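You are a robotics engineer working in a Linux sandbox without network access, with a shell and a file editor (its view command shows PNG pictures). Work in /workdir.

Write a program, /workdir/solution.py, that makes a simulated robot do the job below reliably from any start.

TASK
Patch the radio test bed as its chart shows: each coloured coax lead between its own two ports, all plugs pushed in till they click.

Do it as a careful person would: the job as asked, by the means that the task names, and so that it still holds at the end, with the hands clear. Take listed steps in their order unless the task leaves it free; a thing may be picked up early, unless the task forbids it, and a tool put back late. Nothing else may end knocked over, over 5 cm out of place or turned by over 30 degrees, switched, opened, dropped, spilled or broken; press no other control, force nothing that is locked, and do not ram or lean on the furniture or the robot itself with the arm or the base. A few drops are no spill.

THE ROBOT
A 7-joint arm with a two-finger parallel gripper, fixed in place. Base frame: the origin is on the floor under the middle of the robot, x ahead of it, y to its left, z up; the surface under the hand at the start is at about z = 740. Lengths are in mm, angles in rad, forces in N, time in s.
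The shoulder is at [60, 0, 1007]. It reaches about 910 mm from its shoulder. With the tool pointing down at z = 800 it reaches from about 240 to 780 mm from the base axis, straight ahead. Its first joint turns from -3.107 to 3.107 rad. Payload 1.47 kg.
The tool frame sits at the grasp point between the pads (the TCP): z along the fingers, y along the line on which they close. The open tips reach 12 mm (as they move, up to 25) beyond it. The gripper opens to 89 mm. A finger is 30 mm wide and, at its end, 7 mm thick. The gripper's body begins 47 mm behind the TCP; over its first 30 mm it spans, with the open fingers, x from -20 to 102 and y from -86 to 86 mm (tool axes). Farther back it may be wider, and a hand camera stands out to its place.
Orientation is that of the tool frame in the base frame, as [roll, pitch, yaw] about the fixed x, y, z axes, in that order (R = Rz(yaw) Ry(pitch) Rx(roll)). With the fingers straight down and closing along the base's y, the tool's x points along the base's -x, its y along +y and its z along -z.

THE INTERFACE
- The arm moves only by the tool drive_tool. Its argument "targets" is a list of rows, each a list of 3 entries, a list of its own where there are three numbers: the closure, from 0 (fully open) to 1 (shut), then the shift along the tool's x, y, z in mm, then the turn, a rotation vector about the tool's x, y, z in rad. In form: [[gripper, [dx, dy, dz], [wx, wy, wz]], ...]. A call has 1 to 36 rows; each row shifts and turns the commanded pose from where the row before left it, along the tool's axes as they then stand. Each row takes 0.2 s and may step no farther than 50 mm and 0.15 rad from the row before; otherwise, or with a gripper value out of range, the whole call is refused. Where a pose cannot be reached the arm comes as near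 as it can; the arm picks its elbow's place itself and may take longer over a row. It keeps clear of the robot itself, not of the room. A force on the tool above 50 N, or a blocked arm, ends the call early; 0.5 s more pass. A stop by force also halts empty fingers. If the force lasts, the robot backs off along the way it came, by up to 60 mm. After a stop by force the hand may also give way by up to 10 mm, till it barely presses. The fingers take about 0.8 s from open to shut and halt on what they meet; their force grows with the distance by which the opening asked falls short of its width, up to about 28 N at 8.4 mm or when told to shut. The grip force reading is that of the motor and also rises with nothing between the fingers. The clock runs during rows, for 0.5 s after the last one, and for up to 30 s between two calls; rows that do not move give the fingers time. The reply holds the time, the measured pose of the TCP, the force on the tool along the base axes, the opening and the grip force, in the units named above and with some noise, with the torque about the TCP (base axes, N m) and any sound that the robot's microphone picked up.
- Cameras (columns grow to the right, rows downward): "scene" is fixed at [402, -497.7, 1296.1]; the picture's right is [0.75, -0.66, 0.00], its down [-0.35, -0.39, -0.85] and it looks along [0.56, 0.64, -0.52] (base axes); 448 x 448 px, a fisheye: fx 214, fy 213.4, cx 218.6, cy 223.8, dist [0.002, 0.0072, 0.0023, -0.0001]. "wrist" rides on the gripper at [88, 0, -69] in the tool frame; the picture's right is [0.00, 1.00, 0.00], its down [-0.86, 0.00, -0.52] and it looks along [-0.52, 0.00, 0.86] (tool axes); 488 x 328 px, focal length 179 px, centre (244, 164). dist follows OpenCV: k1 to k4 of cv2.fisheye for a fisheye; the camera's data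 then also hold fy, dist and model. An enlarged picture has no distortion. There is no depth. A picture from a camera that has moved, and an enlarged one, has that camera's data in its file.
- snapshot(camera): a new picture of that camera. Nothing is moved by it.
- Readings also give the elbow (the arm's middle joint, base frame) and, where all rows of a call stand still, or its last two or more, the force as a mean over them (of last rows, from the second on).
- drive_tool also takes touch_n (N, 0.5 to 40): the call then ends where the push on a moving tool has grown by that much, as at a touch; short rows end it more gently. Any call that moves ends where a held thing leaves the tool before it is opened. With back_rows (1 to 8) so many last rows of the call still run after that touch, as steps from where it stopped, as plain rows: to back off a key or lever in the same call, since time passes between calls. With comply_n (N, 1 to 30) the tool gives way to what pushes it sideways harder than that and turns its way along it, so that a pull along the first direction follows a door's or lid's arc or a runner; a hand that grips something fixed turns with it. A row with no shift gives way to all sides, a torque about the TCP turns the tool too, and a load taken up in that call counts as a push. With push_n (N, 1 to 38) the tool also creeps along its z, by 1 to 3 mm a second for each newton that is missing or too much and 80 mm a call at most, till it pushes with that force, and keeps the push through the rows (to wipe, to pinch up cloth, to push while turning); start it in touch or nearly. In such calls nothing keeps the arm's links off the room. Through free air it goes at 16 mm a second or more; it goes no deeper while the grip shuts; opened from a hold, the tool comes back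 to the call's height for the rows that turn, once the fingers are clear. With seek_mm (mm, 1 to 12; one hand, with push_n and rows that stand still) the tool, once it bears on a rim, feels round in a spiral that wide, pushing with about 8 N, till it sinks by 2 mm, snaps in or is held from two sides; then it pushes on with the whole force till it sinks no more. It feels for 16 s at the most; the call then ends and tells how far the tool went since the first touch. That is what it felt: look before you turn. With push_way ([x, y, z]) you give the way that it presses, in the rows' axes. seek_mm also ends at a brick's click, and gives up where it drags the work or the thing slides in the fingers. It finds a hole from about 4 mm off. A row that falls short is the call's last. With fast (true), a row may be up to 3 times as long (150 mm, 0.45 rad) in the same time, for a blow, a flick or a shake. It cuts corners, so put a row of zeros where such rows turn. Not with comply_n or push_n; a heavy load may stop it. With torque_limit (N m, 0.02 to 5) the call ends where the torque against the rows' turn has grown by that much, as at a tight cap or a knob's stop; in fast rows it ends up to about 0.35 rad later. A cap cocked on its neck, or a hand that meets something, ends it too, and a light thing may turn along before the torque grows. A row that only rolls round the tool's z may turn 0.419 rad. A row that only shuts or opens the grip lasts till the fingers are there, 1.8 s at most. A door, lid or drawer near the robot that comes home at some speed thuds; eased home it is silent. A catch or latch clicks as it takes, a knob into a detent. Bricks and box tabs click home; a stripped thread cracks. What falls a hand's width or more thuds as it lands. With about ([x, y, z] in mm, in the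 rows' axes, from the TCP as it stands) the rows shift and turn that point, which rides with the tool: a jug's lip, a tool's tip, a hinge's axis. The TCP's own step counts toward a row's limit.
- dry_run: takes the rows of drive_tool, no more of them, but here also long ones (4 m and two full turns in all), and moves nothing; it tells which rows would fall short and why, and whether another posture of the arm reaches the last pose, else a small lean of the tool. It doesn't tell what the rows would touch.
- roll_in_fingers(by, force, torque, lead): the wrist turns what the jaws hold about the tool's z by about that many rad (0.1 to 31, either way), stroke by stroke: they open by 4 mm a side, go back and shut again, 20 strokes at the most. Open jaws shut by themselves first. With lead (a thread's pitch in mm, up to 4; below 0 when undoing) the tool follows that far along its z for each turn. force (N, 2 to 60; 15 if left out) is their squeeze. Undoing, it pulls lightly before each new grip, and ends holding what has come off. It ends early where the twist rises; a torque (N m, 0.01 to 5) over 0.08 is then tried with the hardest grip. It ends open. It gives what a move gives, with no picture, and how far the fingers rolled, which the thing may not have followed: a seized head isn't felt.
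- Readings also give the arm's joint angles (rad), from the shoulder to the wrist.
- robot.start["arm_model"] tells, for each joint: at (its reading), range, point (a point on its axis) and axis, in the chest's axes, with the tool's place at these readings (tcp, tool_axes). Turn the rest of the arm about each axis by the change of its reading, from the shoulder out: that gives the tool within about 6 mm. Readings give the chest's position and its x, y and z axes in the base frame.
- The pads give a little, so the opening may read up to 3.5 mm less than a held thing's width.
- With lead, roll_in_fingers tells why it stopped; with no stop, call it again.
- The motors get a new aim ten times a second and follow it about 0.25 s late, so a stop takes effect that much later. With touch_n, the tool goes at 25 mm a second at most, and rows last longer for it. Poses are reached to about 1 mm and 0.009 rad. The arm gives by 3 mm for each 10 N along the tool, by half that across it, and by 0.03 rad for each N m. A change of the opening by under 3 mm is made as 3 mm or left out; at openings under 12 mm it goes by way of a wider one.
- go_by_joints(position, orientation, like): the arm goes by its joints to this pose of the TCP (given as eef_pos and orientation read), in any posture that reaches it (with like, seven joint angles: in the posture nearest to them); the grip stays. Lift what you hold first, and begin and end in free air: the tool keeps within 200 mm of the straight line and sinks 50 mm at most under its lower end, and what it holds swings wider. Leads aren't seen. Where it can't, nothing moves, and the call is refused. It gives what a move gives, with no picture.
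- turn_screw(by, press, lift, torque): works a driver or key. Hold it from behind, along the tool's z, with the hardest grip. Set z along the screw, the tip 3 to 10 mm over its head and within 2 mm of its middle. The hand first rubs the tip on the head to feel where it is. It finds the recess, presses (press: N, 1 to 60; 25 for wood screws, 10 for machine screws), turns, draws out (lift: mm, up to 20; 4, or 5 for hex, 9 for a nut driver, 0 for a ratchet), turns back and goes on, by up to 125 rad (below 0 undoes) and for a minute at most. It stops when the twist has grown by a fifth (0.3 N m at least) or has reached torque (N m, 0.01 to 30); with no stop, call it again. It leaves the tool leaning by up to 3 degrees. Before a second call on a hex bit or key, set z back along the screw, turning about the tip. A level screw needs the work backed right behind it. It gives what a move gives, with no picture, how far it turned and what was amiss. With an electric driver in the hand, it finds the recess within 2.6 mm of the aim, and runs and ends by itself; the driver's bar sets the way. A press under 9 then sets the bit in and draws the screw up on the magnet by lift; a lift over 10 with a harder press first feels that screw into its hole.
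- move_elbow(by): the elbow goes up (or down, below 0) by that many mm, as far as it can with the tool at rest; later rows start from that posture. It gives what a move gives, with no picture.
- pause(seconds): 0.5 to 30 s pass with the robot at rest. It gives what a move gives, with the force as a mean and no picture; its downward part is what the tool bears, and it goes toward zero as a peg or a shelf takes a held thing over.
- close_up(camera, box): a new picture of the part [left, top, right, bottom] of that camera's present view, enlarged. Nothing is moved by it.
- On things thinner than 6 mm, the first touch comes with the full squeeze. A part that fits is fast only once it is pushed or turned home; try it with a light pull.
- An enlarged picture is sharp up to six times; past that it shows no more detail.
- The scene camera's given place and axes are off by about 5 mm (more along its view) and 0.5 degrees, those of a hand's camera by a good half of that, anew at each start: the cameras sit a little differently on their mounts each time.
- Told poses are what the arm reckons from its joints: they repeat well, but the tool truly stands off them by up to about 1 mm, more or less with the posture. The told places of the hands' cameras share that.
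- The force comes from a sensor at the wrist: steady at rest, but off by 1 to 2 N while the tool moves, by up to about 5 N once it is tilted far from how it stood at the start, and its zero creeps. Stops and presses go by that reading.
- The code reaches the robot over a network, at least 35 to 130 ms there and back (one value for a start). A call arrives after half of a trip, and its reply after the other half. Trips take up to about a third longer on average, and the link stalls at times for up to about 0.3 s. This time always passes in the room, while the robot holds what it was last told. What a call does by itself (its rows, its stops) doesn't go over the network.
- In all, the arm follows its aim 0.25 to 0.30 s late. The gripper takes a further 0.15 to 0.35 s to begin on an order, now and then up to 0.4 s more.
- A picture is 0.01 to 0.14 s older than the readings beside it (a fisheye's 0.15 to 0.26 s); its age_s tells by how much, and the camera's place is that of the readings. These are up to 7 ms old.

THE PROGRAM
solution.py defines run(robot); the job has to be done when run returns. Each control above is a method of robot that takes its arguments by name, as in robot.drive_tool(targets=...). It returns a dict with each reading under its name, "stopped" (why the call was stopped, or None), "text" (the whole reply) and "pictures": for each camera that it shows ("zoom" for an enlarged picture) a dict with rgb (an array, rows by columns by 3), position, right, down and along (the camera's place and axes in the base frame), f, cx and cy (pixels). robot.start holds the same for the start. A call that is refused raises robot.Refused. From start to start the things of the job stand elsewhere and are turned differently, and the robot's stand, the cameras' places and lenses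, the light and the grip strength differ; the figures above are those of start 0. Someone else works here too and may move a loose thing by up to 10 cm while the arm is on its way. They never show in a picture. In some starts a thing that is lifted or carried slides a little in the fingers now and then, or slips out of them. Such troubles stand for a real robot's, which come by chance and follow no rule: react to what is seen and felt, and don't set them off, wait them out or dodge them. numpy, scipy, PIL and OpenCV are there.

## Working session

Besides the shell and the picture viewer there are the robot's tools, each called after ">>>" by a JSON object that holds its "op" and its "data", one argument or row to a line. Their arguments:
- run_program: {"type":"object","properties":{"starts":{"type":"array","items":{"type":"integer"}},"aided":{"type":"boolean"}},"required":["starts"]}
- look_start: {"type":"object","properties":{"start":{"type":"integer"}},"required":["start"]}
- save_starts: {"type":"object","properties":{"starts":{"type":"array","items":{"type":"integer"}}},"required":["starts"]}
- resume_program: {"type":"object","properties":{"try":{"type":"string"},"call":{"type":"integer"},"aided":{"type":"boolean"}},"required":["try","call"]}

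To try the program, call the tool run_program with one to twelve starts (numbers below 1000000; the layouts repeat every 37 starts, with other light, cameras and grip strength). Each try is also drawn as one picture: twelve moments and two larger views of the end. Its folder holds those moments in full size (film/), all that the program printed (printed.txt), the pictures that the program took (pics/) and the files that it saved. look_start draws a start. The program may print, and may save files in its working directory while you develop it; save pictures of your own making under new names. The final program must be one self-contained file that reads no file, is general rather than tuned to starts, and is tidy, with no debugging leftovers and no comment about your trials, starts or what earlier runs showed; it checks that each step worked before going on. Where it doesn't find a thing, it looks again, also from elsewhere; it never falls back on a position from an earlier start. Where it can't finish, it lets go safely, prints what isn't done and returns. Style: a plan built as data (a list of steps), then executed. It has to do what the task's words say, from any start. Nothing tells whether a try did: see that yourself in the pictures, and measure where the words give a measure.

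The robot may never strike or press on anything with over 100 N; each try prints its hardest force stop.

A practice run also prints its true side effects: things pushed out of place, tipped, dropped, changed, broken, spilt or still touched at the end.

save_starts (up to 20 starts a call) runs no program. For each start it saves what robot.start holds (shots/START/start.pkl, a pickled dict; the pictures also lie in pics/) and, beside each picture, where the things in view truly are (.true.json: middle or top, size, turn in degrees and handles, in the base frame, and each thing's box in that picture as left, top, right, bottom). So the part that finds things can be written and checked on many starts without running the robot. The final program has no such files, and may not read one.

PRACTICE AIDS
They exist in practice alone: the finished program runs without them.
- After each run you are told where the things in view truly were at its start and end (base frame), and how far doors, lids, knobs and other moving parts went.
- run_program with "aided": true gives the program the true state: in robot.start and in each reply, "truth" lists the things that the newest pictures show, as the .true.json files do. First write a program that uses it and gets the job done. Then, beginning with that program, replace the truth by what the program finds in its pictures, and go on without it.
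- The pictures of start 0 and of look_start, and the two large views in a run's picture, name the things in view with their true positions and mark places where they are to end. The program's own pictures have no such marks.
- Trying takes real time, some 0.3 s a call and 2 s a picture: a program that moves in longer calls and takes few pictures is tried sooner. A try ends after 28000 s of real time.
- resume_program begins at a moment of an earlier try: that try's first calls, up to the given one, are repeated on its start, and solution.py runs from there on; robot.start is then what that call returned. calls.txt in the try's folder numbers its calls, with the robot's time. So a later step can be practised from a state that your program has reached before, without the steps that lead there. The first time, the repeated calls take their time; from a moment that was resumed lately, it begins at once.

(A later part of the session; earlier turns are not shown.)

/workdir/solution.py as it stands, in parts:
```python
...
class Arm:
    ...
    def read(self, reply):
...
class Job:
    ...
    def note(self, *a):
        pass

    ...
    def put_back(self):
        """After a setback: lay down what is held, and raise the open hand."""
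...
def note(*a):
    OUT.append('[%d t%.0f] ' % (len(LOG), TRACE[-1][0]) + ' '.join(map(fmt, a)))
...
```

```bash
cd /workdir && sed -n 1,330p src/d_job.py
```

```text
# ---------------------------------------------------------------- the job

@dataclass
class Row:
    """Three ports side by side, with the lettering on the top above them to know their place by."""
    box: str
    middle: np.ndarray
    heading: float
    lettering: np.ndarray = field(repr=False)


@dataclass
class Port:
    name: str
    colour: str
    row: int
    side: float
    roll: float = 0.0
    plugged: bool = False
    tested: bool = False


@dataclass
class Grip:
    """How a plug sits between the fingers."""
    tilt: float              # the lean of the fingers as they took it
    back: float = 0.0        # how far back on it they are set
    lift: float = PLUG_LIFT  # how far over its underside they end
    pitch: float = 0.0       # how far its pin has swung up since

    @property
    def depth(self):
        """From the TCP down to the fingers' lowest corner."""
        return FINGER_TIP * np.cos(self.tilt) + FINGER_HALF * abs(np.sin(self.tilt))

    def pose(self, plug):
        """The tool's pose round a plug; the fingers end short of the collar."""
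        front = FINGER_TIP * np.sin(self.tilt) + FINGER_HALF * np.cos(self.tilt)
        along, up = 9 + 6 * self.tilt - front - self.back - PIVOT, self.depth + self.lift - BODY_RADIUS
        cos, sin = np.cos(self.pitch), np.sin(self.pitch)
        pos = plug.at(PIVOT + cos * along + sin * up) + (cos * up - sin * along) * upward(plug.heading, plug.roll)
        return pos, tool_frame(plug.heading, self.tilt - self.pitch, plug.roll)


FIRM_GRIPS = [Grip(tilt) for tilt in TILTS[:-1]]
WEAK_GRIPS = [Grip(tilt, back) for back in (7.0, 13.0) for tilt in TILTS[:2]] + [Grip(TILTS[-1])]
CABLE_GRIPS = [Grip(tilt, lift=CABLE_LIFT) for tilt in TILTS]


class Job:
    """What is known of the test bed, and the steps that a plan is made of."""

    def __init__(self, robot):
        self.arm = Arm(robot)
        self.eye = Eye(robot, self.arm)
        self.bench = NOMINAL_BENCH
        self.boxes, self.rows, self.ports = {}, {}, []
        self.order = []          # the colours in the order in which they are to be plugged in
        self.misses = []         # places at which the fingers failed to get hold
        self.rest = None         # the tool's pose at which what it holds can be laid down
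        self.attempt = 0         # how often the present step has failed

    @property
    def top(self):
        return self.bench + BOX_HEIGHT

    @property
    def clear_height(self):
        """TCP height at which the fingers pass over everything in front of the chart."""
        return self.top + FINGER_TIP + 17

    def go(self, pos, rot, **options):
        self.arm.travel(pos, rot, self.clear_height, **options)

    def look_from(self, point, tilt):
        arm = self.arm
        (pos,), rot = self.eye.pose([point], tilt)
        high = pos[2] > self.bench + 200
        if not (high and arm.twisted() and arm.pos[2] > self.bench + 200 and arm.unwind(pos, rot)):
            self.go(pos, rot)
        if high and arm.twisted():
            arm.unwind(pos, rot)

    def towards_robot(self, point, distance):
        return point - distance * ahead(self.arm.azimuth(point))

    def wide_view(self):
        view = self.eye.take()
        view.rgb = view.rgb[:FREE_ROWS]
        return view

    # ------------------------------------------------------------ getting to know the bench

    def find_instruments(self):
        """From high up, find the blue receiver, then the instruments that stand in line to its left."""
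        arm, first = self.arm, self.arm.azimuth(self.arm.pos)
        arm.set_gap(GRASP_GAP)
        for bearing in (first / 2, first / 2 + 0.6, first / 2 - 0.6, first, first / 2 - 1.2):
            target = at_height(arm.shoulder + 620 * ahead(bearing), self.top)
            for _ in range(4):
                self.look_from(self.towards_robot(target, 230) + 470 * UP, 0.55)
                view = self.eye.balance(self.wide_view())
                found, near, within = {}, target, 650
                for name in reversed(INSTRUMENTS):
                    box = find_box(view, name, arm.shoulder, near, within)
                    if box is None:
                        break
                    found[name] = box
                    near, within = box.middle + BOX_SPACING * leftward(box.heading), 175
                if not found:
                    break
                middle = found["emulator"].middle if "emulator" in found else near
                if len(found) == len(INSTRUMENTS) and flat_distance(middle, target) < 150:
                    self.boxes = found
                    return
                target = middle if flat_distance(middle, target) > 60 else near
        raise Setback("the three instruments were not found")

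    def gauge_bench(self):
        """Over a bare spot, find the camera's seat from the finger tips and the bench's height by touch."""
        arm, box = self.arm, self.boxes["emulator"]
        middle = at_height(box.middle - 230 * ahead(box.heading), self.bench)
        self.look_from(middle + 440 * UP, 0.35)
        flat = Map(self.eye.tiles(place(lattice([-150, 150], [-320, 320]), middle, box.heading), 2),
                   middle, box.heading, (150, 320), 2.0)
        bare = cv2.morphologyEx(bench_mask(flat.rgb).astype(np.uint8), cv2.MORPH_CLOSE, np.ones((2, 2)))
        room = cv2.distanceTransform(np.pad(bare, 1), cv2.DIST_L2, 5)[1:-1, 1:-1] * flat.mm
        for index in np.argsort(-room, axis=None)[:4000]:
            spot = flat.point(np.unravel_index(index, room.shape)[::-1])
            rot = tool_frame(arm.azimuth(spot))
            if arm.reaches(spot + FINGER_TIP * UP, rot) and min(b.clearance(spot) for b in self.boxes.values()) > 75:
                break
        else:
            raise Setback("no bare spot on the bench")
        self.go(spot + (FINGER_TIP + 35) * UP, rot)
        self.calibrate()
        if not arm.touch(-65 * UP):
            raise Setback("the bench is not where it was expected")
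        self.bench = arm.pos[2] - FINGER_TIP
        self.note('bench', self.bench, self.eye.seat - self.eye.told_seat)
        arm.move(at_height(arm.pos, self.clear_height))

    def calibrate(self):
        arm, eye = self.arm, self.eye
        arm.set_gap(32)
        half = arm.gap / 2 + FINGER_THICK
        tips = np.array([[FINGER_HALF, -half, FINGER_TIP], [FINGER_HALF, half, FINGER_TIP]])
        view = eye.frame(arm.pos + (tips * [1, 1.6, 1]) @ arm.rot.T)
        rays = View(None, None, eye.axes, view.f, view.centre).rays(finger_corners(view))
        depth = 2 * half / (rays[1, 1] - rays[0, 1])
        seat = (tips - depth * rays).mean(0)
        if np.linalg.norm(seat - eye.told_seat) > 16:
            raise Setback("the finger tips are not where they should be in the picture")
        eye.seat = seat
        arm.set_gap(GRASP_GAP)

    def measure_ports(self, name):
        """Look at an instrument from above, then at each row of its ports from close by."""
        box = self.boxes[name]
        front = at_height(box.middle - BOX_DEPTH / 2 * ahead(box.heading), self.top)
        self.look_from(self.towards_robot(front, 20) + 370 * UP, 0.35)
        box, rows = find_box(self.wide_view(), name, self.arm.shoulder, box.middle, 130), []
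        if box is None:
            raise Setback(f"the {name} is not where it was seen")
        for side in INSTRUMENTS[name][1]:
            guess = at_height(place([-BOX_DEPTH / 2, side], box.middle, box.heading), self.bench + PORT_HEIGHT)
            rows.append(self.measure_row(name, guess, box.heading))
            heading = rows[0].heading if len(rows) == 1 else heading_of(np.cross(rows[0].middle - rows[1].middle, UP))
            box = Box(name, at_height(place([BOX_DEPTH / 2, -side], rows[-1].middle, heading), self.top), heading)
        self.boxes[name] = box
        first = ROW_OWNERS.index(name)
        self.rows.update(enumerate(rows, first))

    def measure_row(self, name, middle, heading):
        for attempt, (back, height) in enumerate([(62, 185), (80, 170), (50, 140)]):
            eye_point = middle - back * ahead(heading) + height * UP
            (near, over), rot = self.eye.pose([eye_point, eye_point + (back + 10) * ahead(heading)], 0.3)
            self.go(near, rot)
            span = place(lattice([-20, 20], [-85, 85]), middle, heading)
            found, turned, quality = fit_rings(self.eye.frame(span), middle, heading, 18 + 10 * attempt, 0.16 + 0.08 * attempt)
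            span = place(lattice([-5, 5], [-62, 62]), found, turned)
            found, turned, quality = fit_rings(self.eye.frame(span), found, turned, 2, 0.04)
            self.note(name, found, turned, quality)
            if quality > 0.6:
                self.arm.move(over, settle=2)
                patch = place([LETTERING_BACK, 0], at_height(found, self.top), turned)
                view = self.eye.frame(place(LETTERING_HALF * lattice([-1.1, 1.1], [-1.1, 1.1]), patch, turned))
                return Row(name, found, turned, Map([view], patch, turned, LETTERING_HALF, 0.5).rgb.mean(2))
        raise Setback(f"the ports of the {name} were not found")

    def read_chart(self):
        box = self.boxes["emulator"]
        chart = at_height(box.middle + 200 * ahead(box.heading), self.bench + 220)
        for back, height, side in [(370, 220, 0), (330, 140, 0), (400, 260, 90), (400, 260, -90)]:
            point = self.towards_robot(chart, back) + side * leftward(box.heading) + height * UP
            self.look_from(point, 1.15)
            span = place(lattice([-60, 60], [-270, 270]), chart, box.heading)
            view = self.eye.frame(np.concatenate([span - 120 * UP, span + 140 * UP]))
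            outline = sheet_outline(view)
            upper = np.minimum(outline, [np.inf, np.mean([outline[:, 1].min(), outline[:, 1].max()])])
            wires = read_wires(self.eye.frame(view.position + back * view.rays(upper))) or read_wires(view)
            if wires:
                self.ports = [Port(name, colour, index // 3, PORT_PITCH * (1 - index % 3))
                              for index, (name, colour) in enumerate(zip(PORT_NAMES, wires))]
                return
        raise Setback("the chart could not be read")

    def note(self, *a):
        pass

    # ------------------------------------------------------------ looking for plugs

    def seat_of(self, port):
        """The pose of a plug that is home in a port."""
        row = self.rows[port.row]
        return Plug(port.colour, place([-COLLAR_FRONT, port.side], row.middle, row.heading), row.heading, port.roll)

    def seated(self):
        return [self.seat_of(port) for port in self.ports if port.plugged]

    def mate(self, port):
        return next(other for other in self.ports if other.colour == port.colour and other is not port)

    def lead_map(self, views, middle, heading, half, mm):
        screens = [box.hull(3) for box in self.boxes.values()] + [plug.hull(3) for plug in self.seated()]
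        return LeadMap(views, at_height(middle, self.bench + BODY_RADIUS), heading, half, mm, screens)

    def survey(self, middle):
        """Map the leads round a point from high above."""
        self.look_from(at_height(middle, self.bench + 590), 0.15)
        heading = self.arm.azimuth(middle)
        below = at_height(self.eye.outlook().position, self.bench)
        views = self.eye.tiles(place(lattice([-200, 200], [-380, 380]), below, heading), 3.7)
        return self.lead_map(views, below, heading, (250, 460), 1.0)

    def survey_spots(self, port):
        """Where to look for a port's lead, the likeliest place first."""
        ends = [self.rows[port.row], self.rows[self.mate(port).row]]
        heading = heading_of(ahead(ends[0].heading) + ahead(ends[1].heading))
        offsets = [(-130, 0), (-190, 170), (-190, -170), (-30, 220), (-30, -220), (-280, 0), (-140, 480), (-140, -480)]
        return place(offsets, (ends[0].middle + ends[1].middle) / 2, heading)

    def face_distance(self, plug):
        return min(float(box.clearance(plug.middle)) for box in self.boxes.values())

    def empty_ports(self, colour=None):
        return [port for port in self.ports if not port.plugged and colour in (None, port.colour)]

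    def order_leads(self):
        """Order the colours that are still to be plugged in: leads on top first, else those nearest the instruments."""
        empty = self.empty_ports()
        spots = {frozenset([port.row, self.mate(port).row]): self.survey_spots(port)[0] for port in empty}
        maps = [self.survey(spot) for spot in spots.values()]
        distance, covers, order = {}, {}, []
        for colour in dict.fromkeys(port.colour for port in empty):
            seen = [(plug, flat) for flat in maps for plug in flat.plugs(colour)[:2]]
            distance[colour] = min([self.face_distance(plug) for plug, _ in seen] + [400.0])
            covers[colour] = {other for plug, flat in seen for other in flat.lying_over(plug)}
        self.note('covers', {k: v for k, v in covers.items() if v})
        while distance:
            order.append(min(distance, key=lambda colour: (len(covers[colour] & distance.keys()), distance[colour])))
            del distance[order[-1]]
        self.note('order', order)
        self.order = order

    def find_plugs(self, ports):
        """The loose plugs of one lead, each with a map of all that was seen round it."""
        found, views = [], []
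        for spot in self.survey_spots(ports[0]):
            flat = self.survey(spot)
            views += flat.views
            found += [(plug, flat) for plug in flat.plugs(ports[0].colour)
                      if all(flat_distance(plug.middle, other.middle) > 18 for other, _ in found)]
            if len(found) >= len(ports):
                break
        return [(plug, self.lead_map(flat.views + views, plug.middle, 0.0, (380, 380), 1.0))
                for plug, flat in found[:len(ports)] or [self.follow_cable(ports[0])]]

    def follow_cable(self, port):
        """A plug that is hidden under other leads, found by its cable from the seated end; and the map."""
        if self.mate(port).plugged:
            flat = self.survey(self.survey_spots(port)[0])
            plug = flat.far_end(self.seat_of(self.mate(port)))
            if plug:
                return plug, flat
        raise Setback(f"no loose {port.colour} plug was found")

    def choose_end(self, colour):
        """The port to fill next, its plug and the map. Of two ends, the one that the other would drag goes first."""
        ports = self.empty_ports(colour)
        found = self.find_plugs(ports)
        pairings = [list(zip(order, found)) for order in (ports, ports[::-1])]
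        pairs = min(pairings, key=lambda pairs: sum(flat_distance(self.seat_of(port).middle, plug.middle) ** 2
                                                    for port, (plug, _) in pairs))
        pairs.sort(key=lambda pair: -flat_distance(self.seat_of(self.mate(pair[0])).middle, pair[1][0].middle))
        port, (plug, flat) = pairs[self.attempt // 2 % len(pairs)]
        return port, plug, flat

    def close_look(self, plug):
        """Measure a plug anew from straight above; gives it, or None, and the map round it."""
        above = at_height(plug.middle, self.bench + 215)
        for tilt in TILTS:
            rot = tool_frame(plug.heading, tilt)
            if self.arm.reaches(above - rot @ self.eye.seat, rot):
                self.go(above - rot @ self.eye.seat, rot)
                break
        else:
            self.look_from(above + 40 * UP, 0.3)
        view = self.eye.frame(place(lattice([-50, 38], [-50, 50]), plug.middle, plug.heading))
        flat = self.lead_map([view], plug.middle, plug.heading, (70, 70), 0.5)
        return next((seen for seen in flat.plugs(plug.colour) if flat_distance(seen.middle, plug.middle) < 18), None), flat

    # ------------------------------------------------------------ taking and leaving a plug

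    def hand_fits(self, pose, grip, margin):
        """Whether the hand, let down to the bench there, stays off the instruments and the seated plugs."""
        pos, lean = grip.pose(pose)[0], np.tan(grip.tilt)
        half = np.array([FINGER_HALF + 25 * lean, FINGERS_HALF])
        knuckles = lattice(np.linspace(-8 - 70 * lean, 8 - 45 * lean, 4), np.linspace(-1, 1, 17) * KNUCKLES_HALF)
        hand = place(np.concatenate([half * lattice(*[np.linspace(-1, 1, 5)] * 2), knuckles]), pos, pose.heading)
        along = np.arange(CONE_BACK, COLLAR_FRONT, 5)
        return (all(box.clearance(hand).min() > margin + 1 for box in self.boxes.values())
                and all((outside(plug.middle + np.outer(along, ahead(plug.heading)), pos, pose.heading, half)
                         - plug_radius(along)).min() > margin - 1 for plug in self.seated()))

    def gets_to(self, pose, grip):
        pos, rot = grip.pose(pose)
        return self.arm.reaches(pos, rot) and self.arm.reaches(at_height(pos, self.clear_height), rot)
```

```bash
cd /workdir && sed -n 331,620p src/d_job.py; cat src/e_plan.py; cat src/z_dev.py
```

```text
    def rolled_seat(self, port, grip):
        """A port's seat, rolled towards the robot as far as the arm needs to get there; None if it cannot."""
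        seat = self.seat_of(port)
        side = np.sign(leftward(seat.heading) @ (self.arm.shoulder - seat.middle))
        return next((pose for pose in (replace(seat, roll=side * roll) for roll in ROLLS) if self.gets_to(pose, grip)), None)

    def usable(self, grips, pose, margin, port=None):
        """Those of the grips with which the hand gets to a pose on the bench, and on to a port."""
        return (grip for grip in grips if self.gets_to(pose, grip) and self.hand_fits(pose, grip, margin)
                and (port is None or self.rolled_seat(port, grip)))

    def missed(self, pose, grip):
        return sum(flat_distance(grip.pose(pose)[0], miss) < 6 for miss in self.misses)

    def pinch(self, pose, grip, gap, width):
        """Let the fingers down, open by a gap, till they touch, and shut them just above on something of that width."""
        arm, (pos, rot), floor = self.arm, grip.pose(pose), self.bench + grip.depth
        self.misses.append(pos)
        if gap < GRASP_GAP:
            arm.set_gap(gap)
        self.go(at_height(pos, self.clear_height), rot)
        arm.trim(at_height(pos, self.clear_height), rot)
        arm.move(at_height(pos, floor + 9), rot, step=5, settle=1, touch_n=3)
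        if not arm.touch((floor - 4 - arm.pos[2]) * UP):
            raise Setback("the fingers did not reach the bench")
        self.note('touch', arm.pos[2] - floor, arm.pos - pos)
        if arm.pos[2] > floor + 2 * CABLE_RADIUS + 0.9:
            raise Setback("the fingers came down on something")
        floor = arm.pos[2] if arm.pos[2] < floor + 1.5 else floor
        arm.shift((max(floor + grip.lift - arm.pos[2], 0.4) + 0.8) * UP)
        arm.set_gap(0)
        self.note('pinched', arm.gap, arm.pos[2] - floor)
        if abs(arm.gap - width) > 1.8:
            raise Setback(f"the fingers did not close on the {pose.colour} lead")
        self.misses.pop()
        self.rest = arm.pos, arm.rot
        return replace(grip, lift=arm.pos[2] - floor)

    def let_go(self):
        """Open the fingers and raise them clear."""
        arm, (heading, _, roll) = self.arm, attitude(self.arm.rot)
        arm.set_gap(GRASP_GAP)
        self.rest = None
        if arm.pos[2] < self.clear_height:
            free = arm.pos + min(20.0, self.clear_height - arm.pos[2]) * upward(heading, roll)
            if not arm.follow([(free, arm.rot), (at_height(free, self.clear_height), arm.rot)], step=10, settle=0, touch_n=6):
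                self.shake_off()

    def shake_off(self):
        """Open the hand wide and raise it gently, so that a cable that has looped round a finger drops off."""
        arm, low = self.arm, self.arm.pos
        for gap in (50.0, FULL_GAP):
            arm.set_gap(gap if low[2] > self.clear_height - 25 else gap / 2)
            if arm.move(self.towards_robot(at_height(low, self.clear_height + 70), 10), step=10, settle=0, touch_n=3):
                break
            self.note('hooked', arm.pos, arm.force)
            arm.move(low, step=10, settle=0, touch_n=3)
        arm.set_gap(GRASP_GAP)

    def put_back(self):
        """After a setback: lay down what is held, and raise the open hand."""
        arm = self.arm
        if self.rest and arm.gap > CABLE_RADIUS:
            pos, rot = self.rest
            try:
                self.go(at_height(pos, self.clear_height), rot, touch_n=SNAG)
            except Setback:
                pos, rot = at_height(arm.pos, pos[2]), arm.rot
            arm.move(pos, rot, step=10, settle=0, touch_n=4)
        self.let_go()

    def within_tether(self, port, start, goal, length=0.0):
        """Whether a lead held that far behind its loose plug can be moved without pulling at its seated one."""
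        mate = self.mate(port)
        before, after = (flat_distance(pose.middle, self.seat_of(mate).middle) for pose in (start, goal))
        return not mate.plugged or after <= max(TETHER - length, before)

    def has_room(self, port, spot, flat, room, margin):
        """Whether a plug at a spot would lie on bare bench, where the hand can take it firmly to its port."""
        return (sample(room, flat.pixel([spot.at(along) for along in range(-35, 26, 10)])).min() > margin
                and all(any(self.usable(FIRM_GRIPS, replace(spot, middle=spot.at(along)), margin / 2, port))
                        for along in (0, margin / 2)))

    def ways_to_draw(self, port, plug, flat, must):
        """Where a plug's cable can be held and moved to so that the plug gets room, or, if it must move, at least turns.

        Ways come first that hold it close to the plug and leave much room round both."""
        room, costs = flat.room(plug.colour), {24: 1.0, 11: 2.2, 4: 6.0, **({-8: 30.0} if must else {})}
        options = sorted(itertools.product(flat.holds(plug, room), costs),
                         key=lambda pair: pair[0].length / 40 + max(19 - pair[0].room, 0) / 2 + costs[pair[1]])
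        for hold, margin in options:
            grips = [grip for grip in self.usable(CABLE_GRIPS, hold.pose, 5.0) if not self.missed(hold.pose, grip)]
            for goal in poses_round(hold.pose) if grips else []:
                spot = hold.drag(plug, goal)
                if flat_distance(spot.middle, plug.middle) > 25 + 5 * self.attempt and sample(room, flat.pixel(goal.middle)) > 5 \
                        and self.within_tether(port, hold.pose, goal, hold.length) and self.has_room(port, spot, flat, room, margin):
                    for grip in self.usable(grips, goal, 5.0):
                        self.note('draw', margin, hold.room, hold.length, hold.pose.middle, goal.middle, spot.middle, grip)
                        yield hold, goal, grip

    def draw_free(self, hold, goal, grip):
        """Take a lead by its cable and draw it to a goal."""
        arm = self.arm
        gap = GRASP_GAP if hold.room > GRASP_GAP / 2 + FINGER_THICK + 1 else CABLE_GAP
        grip = self.pinch(hold.pose, grip, gap, 2 * CABLE_RADIUS)
        start, (pos, rot) = arm.pos, grip.pose(goal)
        if arm.follow([(start + 13 * UP, arm.rot), (pos + 13 * UP, rot)], step=5, settle=0, touch_n=5):
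            arm.move(pos + 2 * UP, rot, step=5, settle=0, touch_n=3)
        arm.set_gap(GRASP_GAP)
        arm.move(arm.pos + 8 * ahead(heading_of(start - pos)), step=5, settle=0, touch_n=3)
        self.let_go()
        self.shake_off()

    def take_plug(self, colour):
        """Find and grasp a loose plug of a colour, first drawing it free if need be; gives its port and the grip."""
        for draws in range(4):
            port, rough, wide = self.choose_end(colour)
            plug, flat = self.close_look(rough)
            if plug is None and not self.attempt:
                raise Setback(f"the {colour} plug is no longer where it was seen")
            if plug and flat_distance(plug.middle, rough.middle) < 7:
                wide.middle, rough = wide.middle + plug.middle - rough.middle, plug
            grips = sorted(self.usable(FIRM_GRIPS + WEAK_GRIPS, plug, 3.0, port) if plug else [],
                           key=lambda grip: self.missed(plug, grip) + 1.5 * flat.blocked(plug, grip.back))
            easy = [grip for grip in grips[:1] if grip in FIRM_GRIPS and not self.missed(plug, grip)
                    and not flat.blocked(plug, 0) and not (grip.tilt and flat.crowded(plug, 0))]
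            self.note(port.name, colour, (plug or rough).middle, (plug or rough).heading, grips[:1], len(grips), 'crowded' * flat.crowded(plug or rough, grips[0].back if grips else 0) + 'hard' * (not easy))
            way = None if easy or draws == 3 else next(self.ways_to_draw(port, rough, wide, not grips), None)
            if way is None:
                break
            self.draw_free(*way)
        if not grips:
            raise Setback(f"the {colour} plug cannot be taken where it lies")
        grip, gap, room = grips[0], GRASP_GAP, wide.room(colour)
        seat = self.rolled_seat(port, grip)
        port.roll = seat.roll
        spot = next((spot for spot in poses_round(replace(plug, heading=seat.heading)) if self.within_tether(port, plug, spot)
                     and self.has_room(port, spot, wide, room, 24) and any(self.usable([grip], spot, 12.0))), plug)
        if flat.crowded(plug, grip.back):
            grip, gap = replace(grip, lift=HIGH_LIFT), NARROW_GAP
        grip = self.pinch(plug, grip, gap, 2 * BODY_RADIUS)
        self.rest = grip.pose(spot)
        return port, grip

    # ------------------------------------------------------------ plugging in

    def before_port(self, port, grip, stand_off):
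        seat = self.seat_of(port)
        return grip.pose(replace(seat, middle=seat.at(COLLAR_FRONT - TIP - stand_off)))

    def carry(self, port, grip):
        """Take the held plug along the front of the instruments to just over its port."""
        arm, axis = self.arm, ahead(self.rows[port.row].heading)
        goal, rot = self.before_port(port, grip, STAND_OFF)
        raised = at_height(arm.pos, self.clear_height)
        way = [(raised, arm.rot), (raised - max((raised - goal) @ axis, 0) * axis, arm.rot)]
        if not arm.follow(way, step=25, settle=0, touch_n=SNAG):
            raise Setback(f"the {port.colour} lead snagged or slipped as it was lifted")
        self.note('lifted', arm.force)
        self.go(at_height(goal, self.clear_height), rot, touch_n=SNAG)
        self.note('carried', arm.force, arm.gap)
        if arm.gap < BODY_RADIUS * 1.5:
            raise Setback(f"the {port.colour} plug slipped out of the fingers")

    def check_row(self, row, side):
        """Correct a row's place by the lettering above it, that far to the left of its middle."""
        mm, slack = 0.5, 8.0
        patch = place([LETTERING_BACK, 0], at_height(row.middle, self.top), row.heading)
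        half = np.array([LETTERING_HALF[0], 36.0])
        side = float(np.clip(side, half[1] - LETTERING_HALF[1], LETTERING_HALF[1] - half[1]))
        middle = place([0, side], patch, row.heading)
        view = self.eye.frame(place((half + slack) * lattice([-1, 1], [-1, 1]), middle, row.heading))
        first = int(round((side - half[1] + LETTERING_HALF[1]) / mm))
        known = row.lettering[first:first + int(2 * half[1] / mm) + 1]
        match = cv2.matchTemplate(Map([view], middle, row.heading, half + slack, mm).rgb.mean(2), known, cv2.TM_CCOEFF_NORMED)
        _, quality, _, peak = cv2.minMaxLoc(cv2.resize(match, None, fx=5, fy=5, interpolation=cv2.INTER_CUBIC))
        offset = (np.array(peak) - 2) / 5 * mm - slack
        self.note('lettering', quality, offset)
        if quality < 0.75 or np.linalg.norm(offset) > 3.5:
            raise Setback(f"the {row.box} is not where it was measured")
        row.middle = place(offset, row.middle, row.heading)

    def check_hold(self, port, grip):
        """See that the plug still sits well between the fingers; gives the grip as it now is."""
        plug = Plug(port.colour, np.zeros(3), 0.0)
        pos, rot = grip.pose(plug)
        view = self.eye.frame(self.arm.pos + (plug.hull(6) - pos) @ rot @ self.arm.rot.T)
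        outlook = self.eye.outlook((pos, rot))
        slide, pitch, quality = fit_held(replace(view, position=outlook.position, axes=outlook.axes), plug)
        self.note('held', slide, np.degrees(pitch), quality)
        grip, leeway = replace(grip, pitch=pitch - np.clip(pitch, 0.01, 0.04)), min(self.attempt, 3)
        seat = self.rolled_seat(port, grip)
        if seat is None or quality < 0.55 - 0.1 * leeway or abs(slide) > 3.5 + 0.5 * leeway or not -0.22 < pitch < 0.13 + 0.03 * leeway:
            raise Setback(f"the {port.colour} plug has shifted between the fingers")
        port.roll = seat.roll
        return grip

    def push_home(self, axis, home):
        """Push the held plug on in short steps, easing off side loads; True if it clicks before it sticks."""
        arm = self.arm
        free, load, pushes, depths = arm.force, np.zeros(3), [0.0] * 2, [-np.inf] * 2
        for _ in range(20):
            ease = np.clip(0.28 * (load + pushes[-1] * axis), -1.4, 1.4)
            arm.shift(np.clip((PUSH_LIMIT - pushes[-1]) / 2.4, 1.0, 2.6) * axis + ease)
            load, clicked = arm.force - free, "snap" in arm.heard or "click" in arm.heard
            pushes.append(-load @ axis)
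            depths.append((arm.pos - home) @ axis)
            self.note('push', depths[-1] + 11, pushes[-1], load @ np.cross(UP, axis), load[2], arm.heard)
            on_rim = pushes[-1] > 12 and depths[-1] < -5 and depths[-1] - depths[-3] < 0.06 * (pushes[-1] - pushes[-3])
            if clicked or on_rim or pushes[-1] > PUSH_LIMIT - 1 or arm.stopped or depths[-1] > 6:
                break
        arm.relax(free)
        return clicked

    def insert(self, port, grip):
        """Let the held plug down in front of its port and push it in, trying round the hole if it meets the rim."""
        arm, heading = self.arm, self.rows[port.row].heading
        self.check_row(self.rows[port.row], port.side)
        grip, axis = self.check_hold(port, grip), ahead(heading)
        if not arm.move(*self.before_port(port, grip, STAND_OFF), step=10, settle=0, touch_n=6):
            raise Setback(f"the plug met something on its way down to {port.name}")
        (start, rot), (home, _) = self.before_port(port, grip, 3.0), grip.pose(self.seat_of(port))
        for side, height in PROBES:
            arm.move(start - side * rot[:, 1] + (height - 0.2) * upward(heading, port.roll), rot, settle=2)
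            port.plugged = self.push_home(axis, home)
            self.note('depth', (arm.pos - home) @ axis, arm.force)
            if port.plugged:
                return
            gave_way = (arm.pos - home) @ axis > 2
            arm.move(arm.pos - ((arm.pos - start) @ axis + 3) * axis, step=3)
            if gave_way:
                break
        raise Setback(f"the {port.colour} plug did not click into {port.name}")

    def connect(self, colour):
        """Plug in the loose ends of a lead. After a failure its instruments are measured anew first."""
        for port in self.ports:
            if self.attempt and port.colour == colour:
                self.measure_ports(ROW_OWNERS[port.row])
        while self.empty_ports(colour):
            port, grip = self.take_plug(colour)
            self.carry(port, grip)
            self.insert(port, grip)
            self.let_go()

    # ------------------------------------------------------------ finishing

    def inspect(self, index):
        """See that the plugs of a row are still there and home; push on any that stands out."""
        if self.attempt:
            self.measure_ports(ROW_OWNERS[index])
        row = self.rows[index]
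        self.look_from(row.middle + 10 * ahead(row.heading) + 190 * UP, 0.3)
        self.check_row(row, 0.0)
        middle = row.middle - 25 * ahead(row.heading)
        self.look_from(middle - 15 * ahead(row.heading) + 190 * UP, 0.3)
        view = self.eye.frame(place(lattice([-35, 30], [-65, 65]), middle, row.heading))
        flat = LeadMap([view], middle, row.heading, (45, 70), 0.5)
        for port in [port for port in self.ports if port.row == index and port.plugged]:
            seat = self.seat_of(port)
            port.plugged, proud = not flat.bare(seat), flat.stands_out(seat)
            self.note('inspect', port.name, proud if port.plugged else None)
            if port.plugged and proud > 1.7 and not port.tested:
                self.pull_at(port, proud)

    def pull_at(self, port, proud):
        """Pull at a plug that stands out of its port; if it comes, lay it down to be plugged in anew."""
        arm, seat = self.arm, self.seat_of(port)
        grip = next((grip for grip in FIRM_GRIPS if self.gets_to(seat, grip)), WEAK_GRIPS[-1])
        pos, rot = replace(grip, lift=-BODY_RADIUS).pose(replace(seat, middle=seat.at(-proud)))
        self.go(at_height(pos, self.clear_height), rot)
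        arm.set_gap(1.6 * GRASP_GAP)
        if not arm.move(pos, rot, step=10, settle=2, touch_n=4):
            raise Setback(f"the fingers met something at {port.name}")
        arm.set_gap(0)
        free = arm.force
        port.plugged, port.tested = not arm.move(arm.pos - 20 * ahead(seat.heading), step=1.5, touch_n=16), True
        if port.plugged:
            arm.relax(free)
        else:
            self.rest = grip.pose(replace(seat, middle=at_height(seat.at(-70), self.bench + BODY_RADIUS), roll=0.0))
        self.put_back()

    def park(self):
        self.look_from(self.towards_robot(self.boxes["emulator"].middle, 230) + 380 * UP, 0.3)


# ---------------------------------------------------------------- the plan

@dataclass
class Step:
    """One of the job's actions with its arguments. The plan goes on without a step that is not vital."""
    action: str
    arguments: tuple = ()
    vital: bool = True
    tries: int = 3
    failures: int = 0


def survey_plan():
    return [Step("find_instruments"), Step("gauge_bench"),
            *[Step("measure_ports", (name,)) for name in INSTRUMENTS], Step("read_chart")]


def patch_plan(colours):
    return [Step("connect", (colour,), vital=False, tries=6) for colour in colours]


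def inspection_plan():
    return [Step("inspect", (index,), vital=False) for index in range(len(ROW_OWNERS))]


def execute(job, plan):
    """Run the steps; one that fails is tried again, and after three failures behind the next one."""
    while plan:
        step = plan.pop(0)
        job.attempt = step.failures
        try:
            getattr(job, step.action)(*step.arguments)
        except Setback as setback:
            job.note('SETBACK', setback)
            job.put_back()
            step.failures += 1
            if step.failures < step.tries:
                plan.insert(step.failures // 3, step)
            elif step.vital:
                raise


def run(robot):
    job = Job(robot)
    try:
        execute(job, survey_plan())
        for _ in range(ROUNDS):
            if job.empty_ports():
                execute(job, [Step("order_leads")])
                execute(job, patch_plan(job.order))
                execute(job, inspection_plan())
        execute(job, [Step("park")])
    except Setback as setback:
        print(f"Stopped: {setback}.")
    left = [f"the {port.colour} plug into {port.name}" for port in job.empty_ports()] if job.ports else ["all leads"]
    print(f"Not done: {', '.join(left)}." if left else "All leads are plugged in as the chart shows.")


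# ==== DEV ====
import pickle, sys, time, traceback
LOG = []
_take = Eye.take
def _logged(self, box=None):
    v = _take(self, box)
    names = [f.name for f in traceback.extract_stack()[:-1]][-4:]
    LOG.append(dict(position=v.position, axes=v.axes, f=v.f, centre=v.centre, gain=self.gain.copy(), pos=self.arm.pos.copy(),
                    rot=self.arm.rot.copy(), gap=self.arm.gap, tag='/'.join(names), seat=self.seat.copy(), eaxes=self.axes))
    return v
Eye.take = _logged
_read = Arm.read
def _read2(self, reply):
    _read(self, reply); self.clock = reply['clock']
    TRACE.append((reply['clock'], sys._getframe(3).f_code.co_name if sys._getframe(2).f_back else '', self.pos.round(1).tolist(), self.joints.round(2).tolist(), self.force.round(1).tolist(), self.gap, self.heard, self.stopped, len(LOG)))
TRACE = []
Arm.read = _read2
def fmt(x):
    if isinstance(x, (np.ndarray, list, tuple)) and len(x) and isinstance(x[0], (float, np.floating)): return str(np.round(x, 2).tolist())
    if isinstance(x, (float, np.floating)): return '%.3f' % x
    return str(x)
OUT = []
def note(*a):
    OUT.append('[%d t%.0f] ' % (len(LOG), TRACE[-1][0]) + ' '.join(map(fmt, a)))
Job.note = lambda self, *a: note(*a)
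_run = run
def run(robot):
    t = time.time()
    try:
        _run(robot)
    except Exception:
        note(traceback.format_exc()); print(traceback.format_exc()[-600:])
    finally:
        note('real time', time.time() - t)
        pickle.dump(dict(log=LOG, trace=TRACE, job={k: v for k, v in vars(JOB[0]).items() if k not in ('arm', 'eye')} and str({k: v for k, v in vars(JOB[0]).items() if k not in ('arm', 'eye')})), open('log.pkl', 'wb'))
        open('notes.txt', 'w').write('\n'.join(OUT) + '\n')
JOB = []
_init = Job.__init__
def _init2(self, robot):
    JOB.append(self); _init(self, robot)
Job.__init__ = _init2
```

```bash
cd /workdir && cp solution.py solution_dev_last.py && cat > mkfinal.py <<'EOF'
import re, ast
text = "".join(open(f"src/{n}.py").read() for n in ("a_base", "b_find", "c_leads", "d_job", "e_plan"))
text = text.replace("    def note(self, *a):\n        pass\n\n", "")
text = "".join(l for l in text.splitlines(True) if not re.match(r"\s*(self|job)\.note\(", l))
old = "        except Setback as setback:\n            job.put_back()"
assert old in text
text = text.replace(old, "        except Setback:\n            job.put_back()")
old = '"""See that the plugs of a row are still there and home; push on any that stands out."""'
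assert old in text
text = text.replace(old, '"""See that the plugs of a row are still there and home; try any that stands out with a pull."""')
assert "note" not in text
ast.parse(text)
open("final.py", "w").write(text)
EOF
python3 mkfinal.py && wc final.py && awk 'length>120 {print FNR": "length}' final.py | wc -l && awk 'length>120 {print FNR": "length": "$0}' final.py
python3 - <<'EOF'
import ast, re
src=open('/workdir/final.py').read()
tree=ast.parse(src)
names=set()
for n in ast.walk(tree):
    if isinstance(n,(ast.FunctionDef,ast.ClassDef)): names.add(n.name)
    elif isinstance(n,ast.Name) and isinstance(n.ctx,ast.Store): names.add(n.id)
    elif isinstance(n,ast.Attribute) and isinstance(n.ctx,ast.Store): names.add(n.attr)
    elif isinstance(n,ast.alias): names.add((n.asname or n.name))
for nm in sorted(names):
    if len(re.findall(r'\b'+re.escape(nm)+r'\b',src))<2: print('once:',nm)
# unused locals / args per function
for f in ast.walk(tree):
    if isinstance(f,ast.FunctionDef):
        st={n.id for n in ast.walk(f) if isinstance(n,ast.Name) and isinstance(n.ctx,ast.Store)}|{a.arg for a in f.args.args}
        ld={n.id for n in ast.walk(f) if isinstance(n,ast.Name) and isinstance(n.ctx,ast.Load)}
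        un=st-ld-{'_','self'}
        if un: print(f.name,un)
EOF
```

```text
 1450  8735 74789 final.py
20
31: 123: PROBES = [(0, 0), (0, -2), (1.75, 1), (-1.75, 1), (1.75, -1), (-1.75, -1), (0, 2), (0, -4), (0, 4)]  # (left, up) of a hole
228: 129:             return np.array([bearing, flat_distance(point, self.shoulder), max(point[2], floor), wrap(heading - bearing), *lean])
479: 124:             "emulator": (saturation < 0.3) & (value > 0.25) & (value < 1.06) & (view.rgb[..., 2] > 0.96 * view.rgb[..., 0]),
630: 124:             if score > 0.5 and solid and on_bench and all(flat_distance(plug.middle, other.middle) > 10 for other in found):
671: 122:         return self.opened((self.labels >= 0) & ~np.isin(self.labels, [COLOURS.index(colour) for colour in colours]), 1.5)
703: 127:         own, bench = (self.area(mask, seat, (BODY_BACK, 6), (0, 5)) for mask in (self.mask(seat.colour), bench_mask(self.rgb)))
746: 133:         tip, tail = (points[(last - along <= far) & (last - along >= near) & (gaps[end] <= far)] for near, far in ((0, 5), (25, 50)))
776: 121:     body = sample(chroma, view.project(place(lattice(np.arange(-8, 3), [-3, 0, 3]), plug.middle + 6 * UP, plug.heading)))
777: 128:     ground = sample(view.rgb.min(2), view.project(place(lattice(np.arange(20, 30), [-9, -7, 7, 9]), plug.middle, plug.heading)))
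786: 122:         along, up = PIVOT + slide + np.cos(pitch) * along - np.sin(pitch) * up, np.sin(pitch) * along + np.cos(pitch) * up
977: 127:             found, turned, quality = fit_rings(self.eye.frame(span), middle, heading, 18 + 10 * attempt, 0.16 + 0.08 * attempt)
1102: 123:         return next((seen for seen in flat.plugs(plug.colour) if flat_distance(seen.middle, plug.middle) < 18), None), flat
1125: 125:         return next((pose for pose in (replace(seat, roll=side * roll) for roll in ROLLS) if self.gets_to(pose, grip)), None)
1164: 126:             if not arm.follow([(free, arm.rot), (at_height(free, self.clear_height), arm.rot)], step=10, settle=0, touch_n=6):
1202: 121:         """Where a plug's cable can be held and moved to so that the plug gets room, or, if it must move, at least turns.
1212: 130:                 if flat_distance(spot.middle, plug.middle) > 25 + 5 * self.attempt and sample(room, flat.pixel(goal.middle)) > 5 \
1213: 133:                         and self.within_tether(port, hold.pose, goal, hold.length) and self.has_room(port, spot, flat, room, margin):
1252: 126:         spot = next((spot for spot in poses_round(replace(plug, heading=seat.heading)) if self.within_tether(port, plug, spot)
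1288: 126:         match = cv2.matchTemplate(Map([view], middle, row.heading, half + slack, mm).rgb.mean(2), known, cv2.TM_CCOEFF_NORMED)
1304: 136:         if seat is None or quality < 0.55 - 0.1 * leeway or abs(slide) > 3.5 + 0.5 * leeway or not -0.22 < pitch < 0.13 + 0.03 * leeway:
```

```bash
cd /workdir && ls -d */027_start741 027_start741 2>/dev/null; d=$(ls -d */027_start741 027_start741 2>/dev/null | head -1); ls $d; grep -v "push\|touch\|lifted\|carried" $d/notes.txt | cut -c1-200 | head -120
```

```text
runs/027_start741
calls.txt
film
film.png
log.pkl
notes.txt
pics
printed.txt
solution.py
[4 t24] bench 739.700 [2.42, -3.52, 1.62]
[7 t33] transmitter [284.9, 675.42, 779.7] 1.135 1.000
[11 t40] emulator [421.73, 537.3, 779.7] 0.700 1.000
[14 t44] emulator [528.38, 411.02, 779.7] 0.700 1.000
[18 t52] receiver [683.57, 264.76, 779.7] 0.783 1.000
[33 t65] covers {'orange': {'purple'}}
[33 t65] order ['green', 'red', 'blue', 'yellow', 'purple', 'orange']
[60 t91] receiver B green [849.71, 194.87, 746.2] 0.440 [] 0 hard
[60 t91] draw 24 21.472 120.000 [734.66, 166.87, 746.2] [621.85, 102.27, 746.2] [733.02, 147.45, 746.2] Grip(tilt=0.45, back=0.0, lift=0.6, pitch=0.0)
[60 t106] pinched 3.200 1.000
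[67 t137] receiver B green [732.32, 139.78, 746.2] 0.572 [Grip(tilt=0.0, back=0.0, lift=1.5, pitch=0.0)] 8 
[67 t151] pinched 12.800 1.400
[68 t161] lettering 0.991 [0.4, 0.6]
[69 t161] held -0.270 1.799 0.964
[69 t176] depth -0.767 [-0.63, -0.45, -0.63]
[76 t187] OUT 1 green [544.35, 323.94, 746.2] 0.622 [Grip(tilt=0.0, back=0.0, lift=1.5, pitch=0.0)] 8 
[76 t199] pinched 12.800 1.500
[77 t209] lettering 0.995 [-0.4, 0.3]
[78 t209] held 0.530 2.934 0.935
[78 t223] depth -0.665 [-0.92, -0.41, -1.37]
[85 t236] transmitter A red [153.15, 706.11, 746.2] 1.504 [Grip(tilt=0.15, back=0.0, lift=1.5, pitch=0.0)] 7 
[85 t250] pinched 12.800 1.000
[86 t258] lettering 0.977 [0.0, 0.0]
[87 t258] held 0.930 3.930 0.900
[87 t271] depth -0.986 [-0.15, 0.22, -1.7]
[94 t283] IN 2 red [390.92, 470.74, 746.2] 0.440 [Grip(tilt=0.0, back=0.0, lift=1.5, pitch=0.0)] 8 
[94 t296] pinched 12.800 1.500
[95 t303] lettering 0.988 [0.2, -0.2]
[96 t303] held 0.930 2.475 0.984
[96 t316] depth -1.985 [-1.1, 0.36, -0.69]
[103 t329] transmitter C blue [88.91, 684.45, 746.2] 1.416 [Grip(tilt=0.0, back=0.0, lift=1.5, pitch=0.0)] 8 
[103 t341] pinched 12.800 1.200
[104 t355] lettering 0.973 [0.8, -0.2]
[105 t355] held 0.730 2.716 0.980
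[105 t368] depth -0.994 [0.47, 0.88, -1.74]
[112 t380] IN 3 blue [340.99, 366.34, 746.2] 0.018 [Grip(tilt=0.0, back=13.0, lift=1.5, pitch=0.0)] 8 crowdedhard
[112 t380] draw 24 22.022 111.000 [239.3, 397.27, 746.2] [196.09, 422.42, 746.2] [299.61, 382.36, 746.2] Grip(tilt=0.0, back=0.0, lift=0.6, pitch=0.0)
[112 t395] pinched 3.500 1.100
[119 t426] IN 3 blue [286.9, 356.68, 746.2] -0.391 [Grip(tilt=0.0, back=0.0, lift=1.5, pitch=0.0)] 8 crowded
[119 t441] SETBACK the fingers did not reach the bench
[122 t452] transmitter [285.15, 675.26, 779.7] 1.135 1.000
[126 t460] emulator [421.66, 537.22, 779.7] 0.699 1.000
[129 t464] emulator [528.36, 410.97, 779.7] 0.699 1.000
[137 t475] IN 3 blue [286.7, 356.7, 746.2] -0.387 [Grip(tilt=0.0, back=7.0, lift=1.5, pitch=0.0)] 8 crowdedhard
[137 t475] draw 24 18.762 93.000 [206.99, 403.11, 746.2] [144.6, 481.26, 746.2] [214.54, 419.96, 746.2] Grip(tilt=0.0, back=0.0, lift=0.6, pitch=0.0)
[137 t492] pinched 3.500 0.900
[144 t525] IN 3 blue [211.41, 386.36, 746.2] -0.501 [Grip(tilt=0.0, back=0.0, lift=1.5, pitch=0.0)] 8 crowded
[144 t540] pinched 12.800 4.300
[145 t554] lettering 0.991 [0.3, -0.2]
[146 t554] held -0.800 1.558 0.984
[146 t571] depth 0.392 [0.08, 0.89, -2.32]
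[153 t583] IN 1 yellow [346.74, 344.12, 746.2] 0.176 [Grip(tilt=0.0, back=0.0, lift=1.5, pitch=0.0)] 8 
[153 t595] pinched 12.800 1.200
[154 t608] lettering 0.996 [-0.3, 0.6]
[155 t608] held 0.000 0.859 0.954
[155 t624] depth -0.260 [-0.66, -0.21, -0.76]
[162 t636] transmitter B yellow [89.29, 558.31, 746.2] 1.816 [Grip(tilt=0.0, back=0.0, lift=1.5, pitch=0.0)] 8 
[162 t650] pinched 12.800 1.300
[163 t663] lettering 0.915 [0.1, 0.2]
[164 t663] held 0.730 1.398 0.964
[164 t677] depth -0.387 [-0.67, 0.51, -0.26]
[171 t691] OUT 3 purple [264.83, 327.21, 746.2] 1.646 [Grip(tilt=0.0, back=0.0, lift=1.5, pitch=0.0)] 8 
[171 t703] pinched 12.800 1.500
[172 t719] lettering 0.988 [0.4, 0.2]
[173 t719] held 0.270 1.421 0.976
[173 t734] depth -1.301 [0.21, 0.53, -2.69]
[180 t746] receiver A purple [534.33, 128.27, 746.2] 0.108 [Grip(tilt=0.0, back=0.0, lift=1.5, pitch=0.0)] 8 
[180 t758] pinched 12.800 1.000
[181 t770] lettering 0.993 [-0.1, 0.4]
[182 t770] held -0.140 1.856 0.976
[182 t786] depth 0.830 [-0.62, -0.3, -1.0]
[189 t798] receiver C orange [611.31, 59.07, 746.2] 0.024 [Grip(tilt=0.0, back=0.0, lift=1.5, pitch=0.0)] 8 
[189 t810] pinched 12.800 1.600
[190 t822] lettering 0.993 [0.3, -0.6]
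[191 t822] held -0.600 1.421 0.983
[191 t837] depth 0.715 [1.84, 0.87, -1.67]
[198 t850] OUT 2 orange [384.67, 305.3, 746.2] 2.110 [Grip(tilt=0.0, back=0.0, lift=1.5, pitch=0.0)] 8 
[198 t862] pinched 12.800 1.800
[199 t873] lettering 0.989 [-0.2, 0.0]
[200 t873] held 0.270 1.719 0.985
[200 t890] depth -0.016 [1.08, -0.88, -0.61]
[201 t896] lettering 0.996 [0.0, -0.2]
[202 t898] inspect transmitter A -1.500
[202 t898] inspect transmitter B -2.500
[202 t898] inspect transmitter C -2.000
[203 t900] lettering 1.003 [0.2, -0.3]
[204 t902] inspect IN 1 -1.000
[204 t902] inspect IN 2 -2.500
[204 t902] inspect IN 3 -2.000
[205 t904] lettering 0.999 [-0.2, -0.3]
[206 t905] inspect OUT 1 -1.500
[206 t905] inspect OUT 2 -2.000
[206 t905] inspect OUT 3 -1.000
[207 t907] lettering 0.998 [-0.5, -0.3]
[208 t909] inspect receiver A -2.500
[208 t909] inspect receiver B -2.500
[208 t909] inspect receiver C -1.500
[208 t913] real time 1163.491
```

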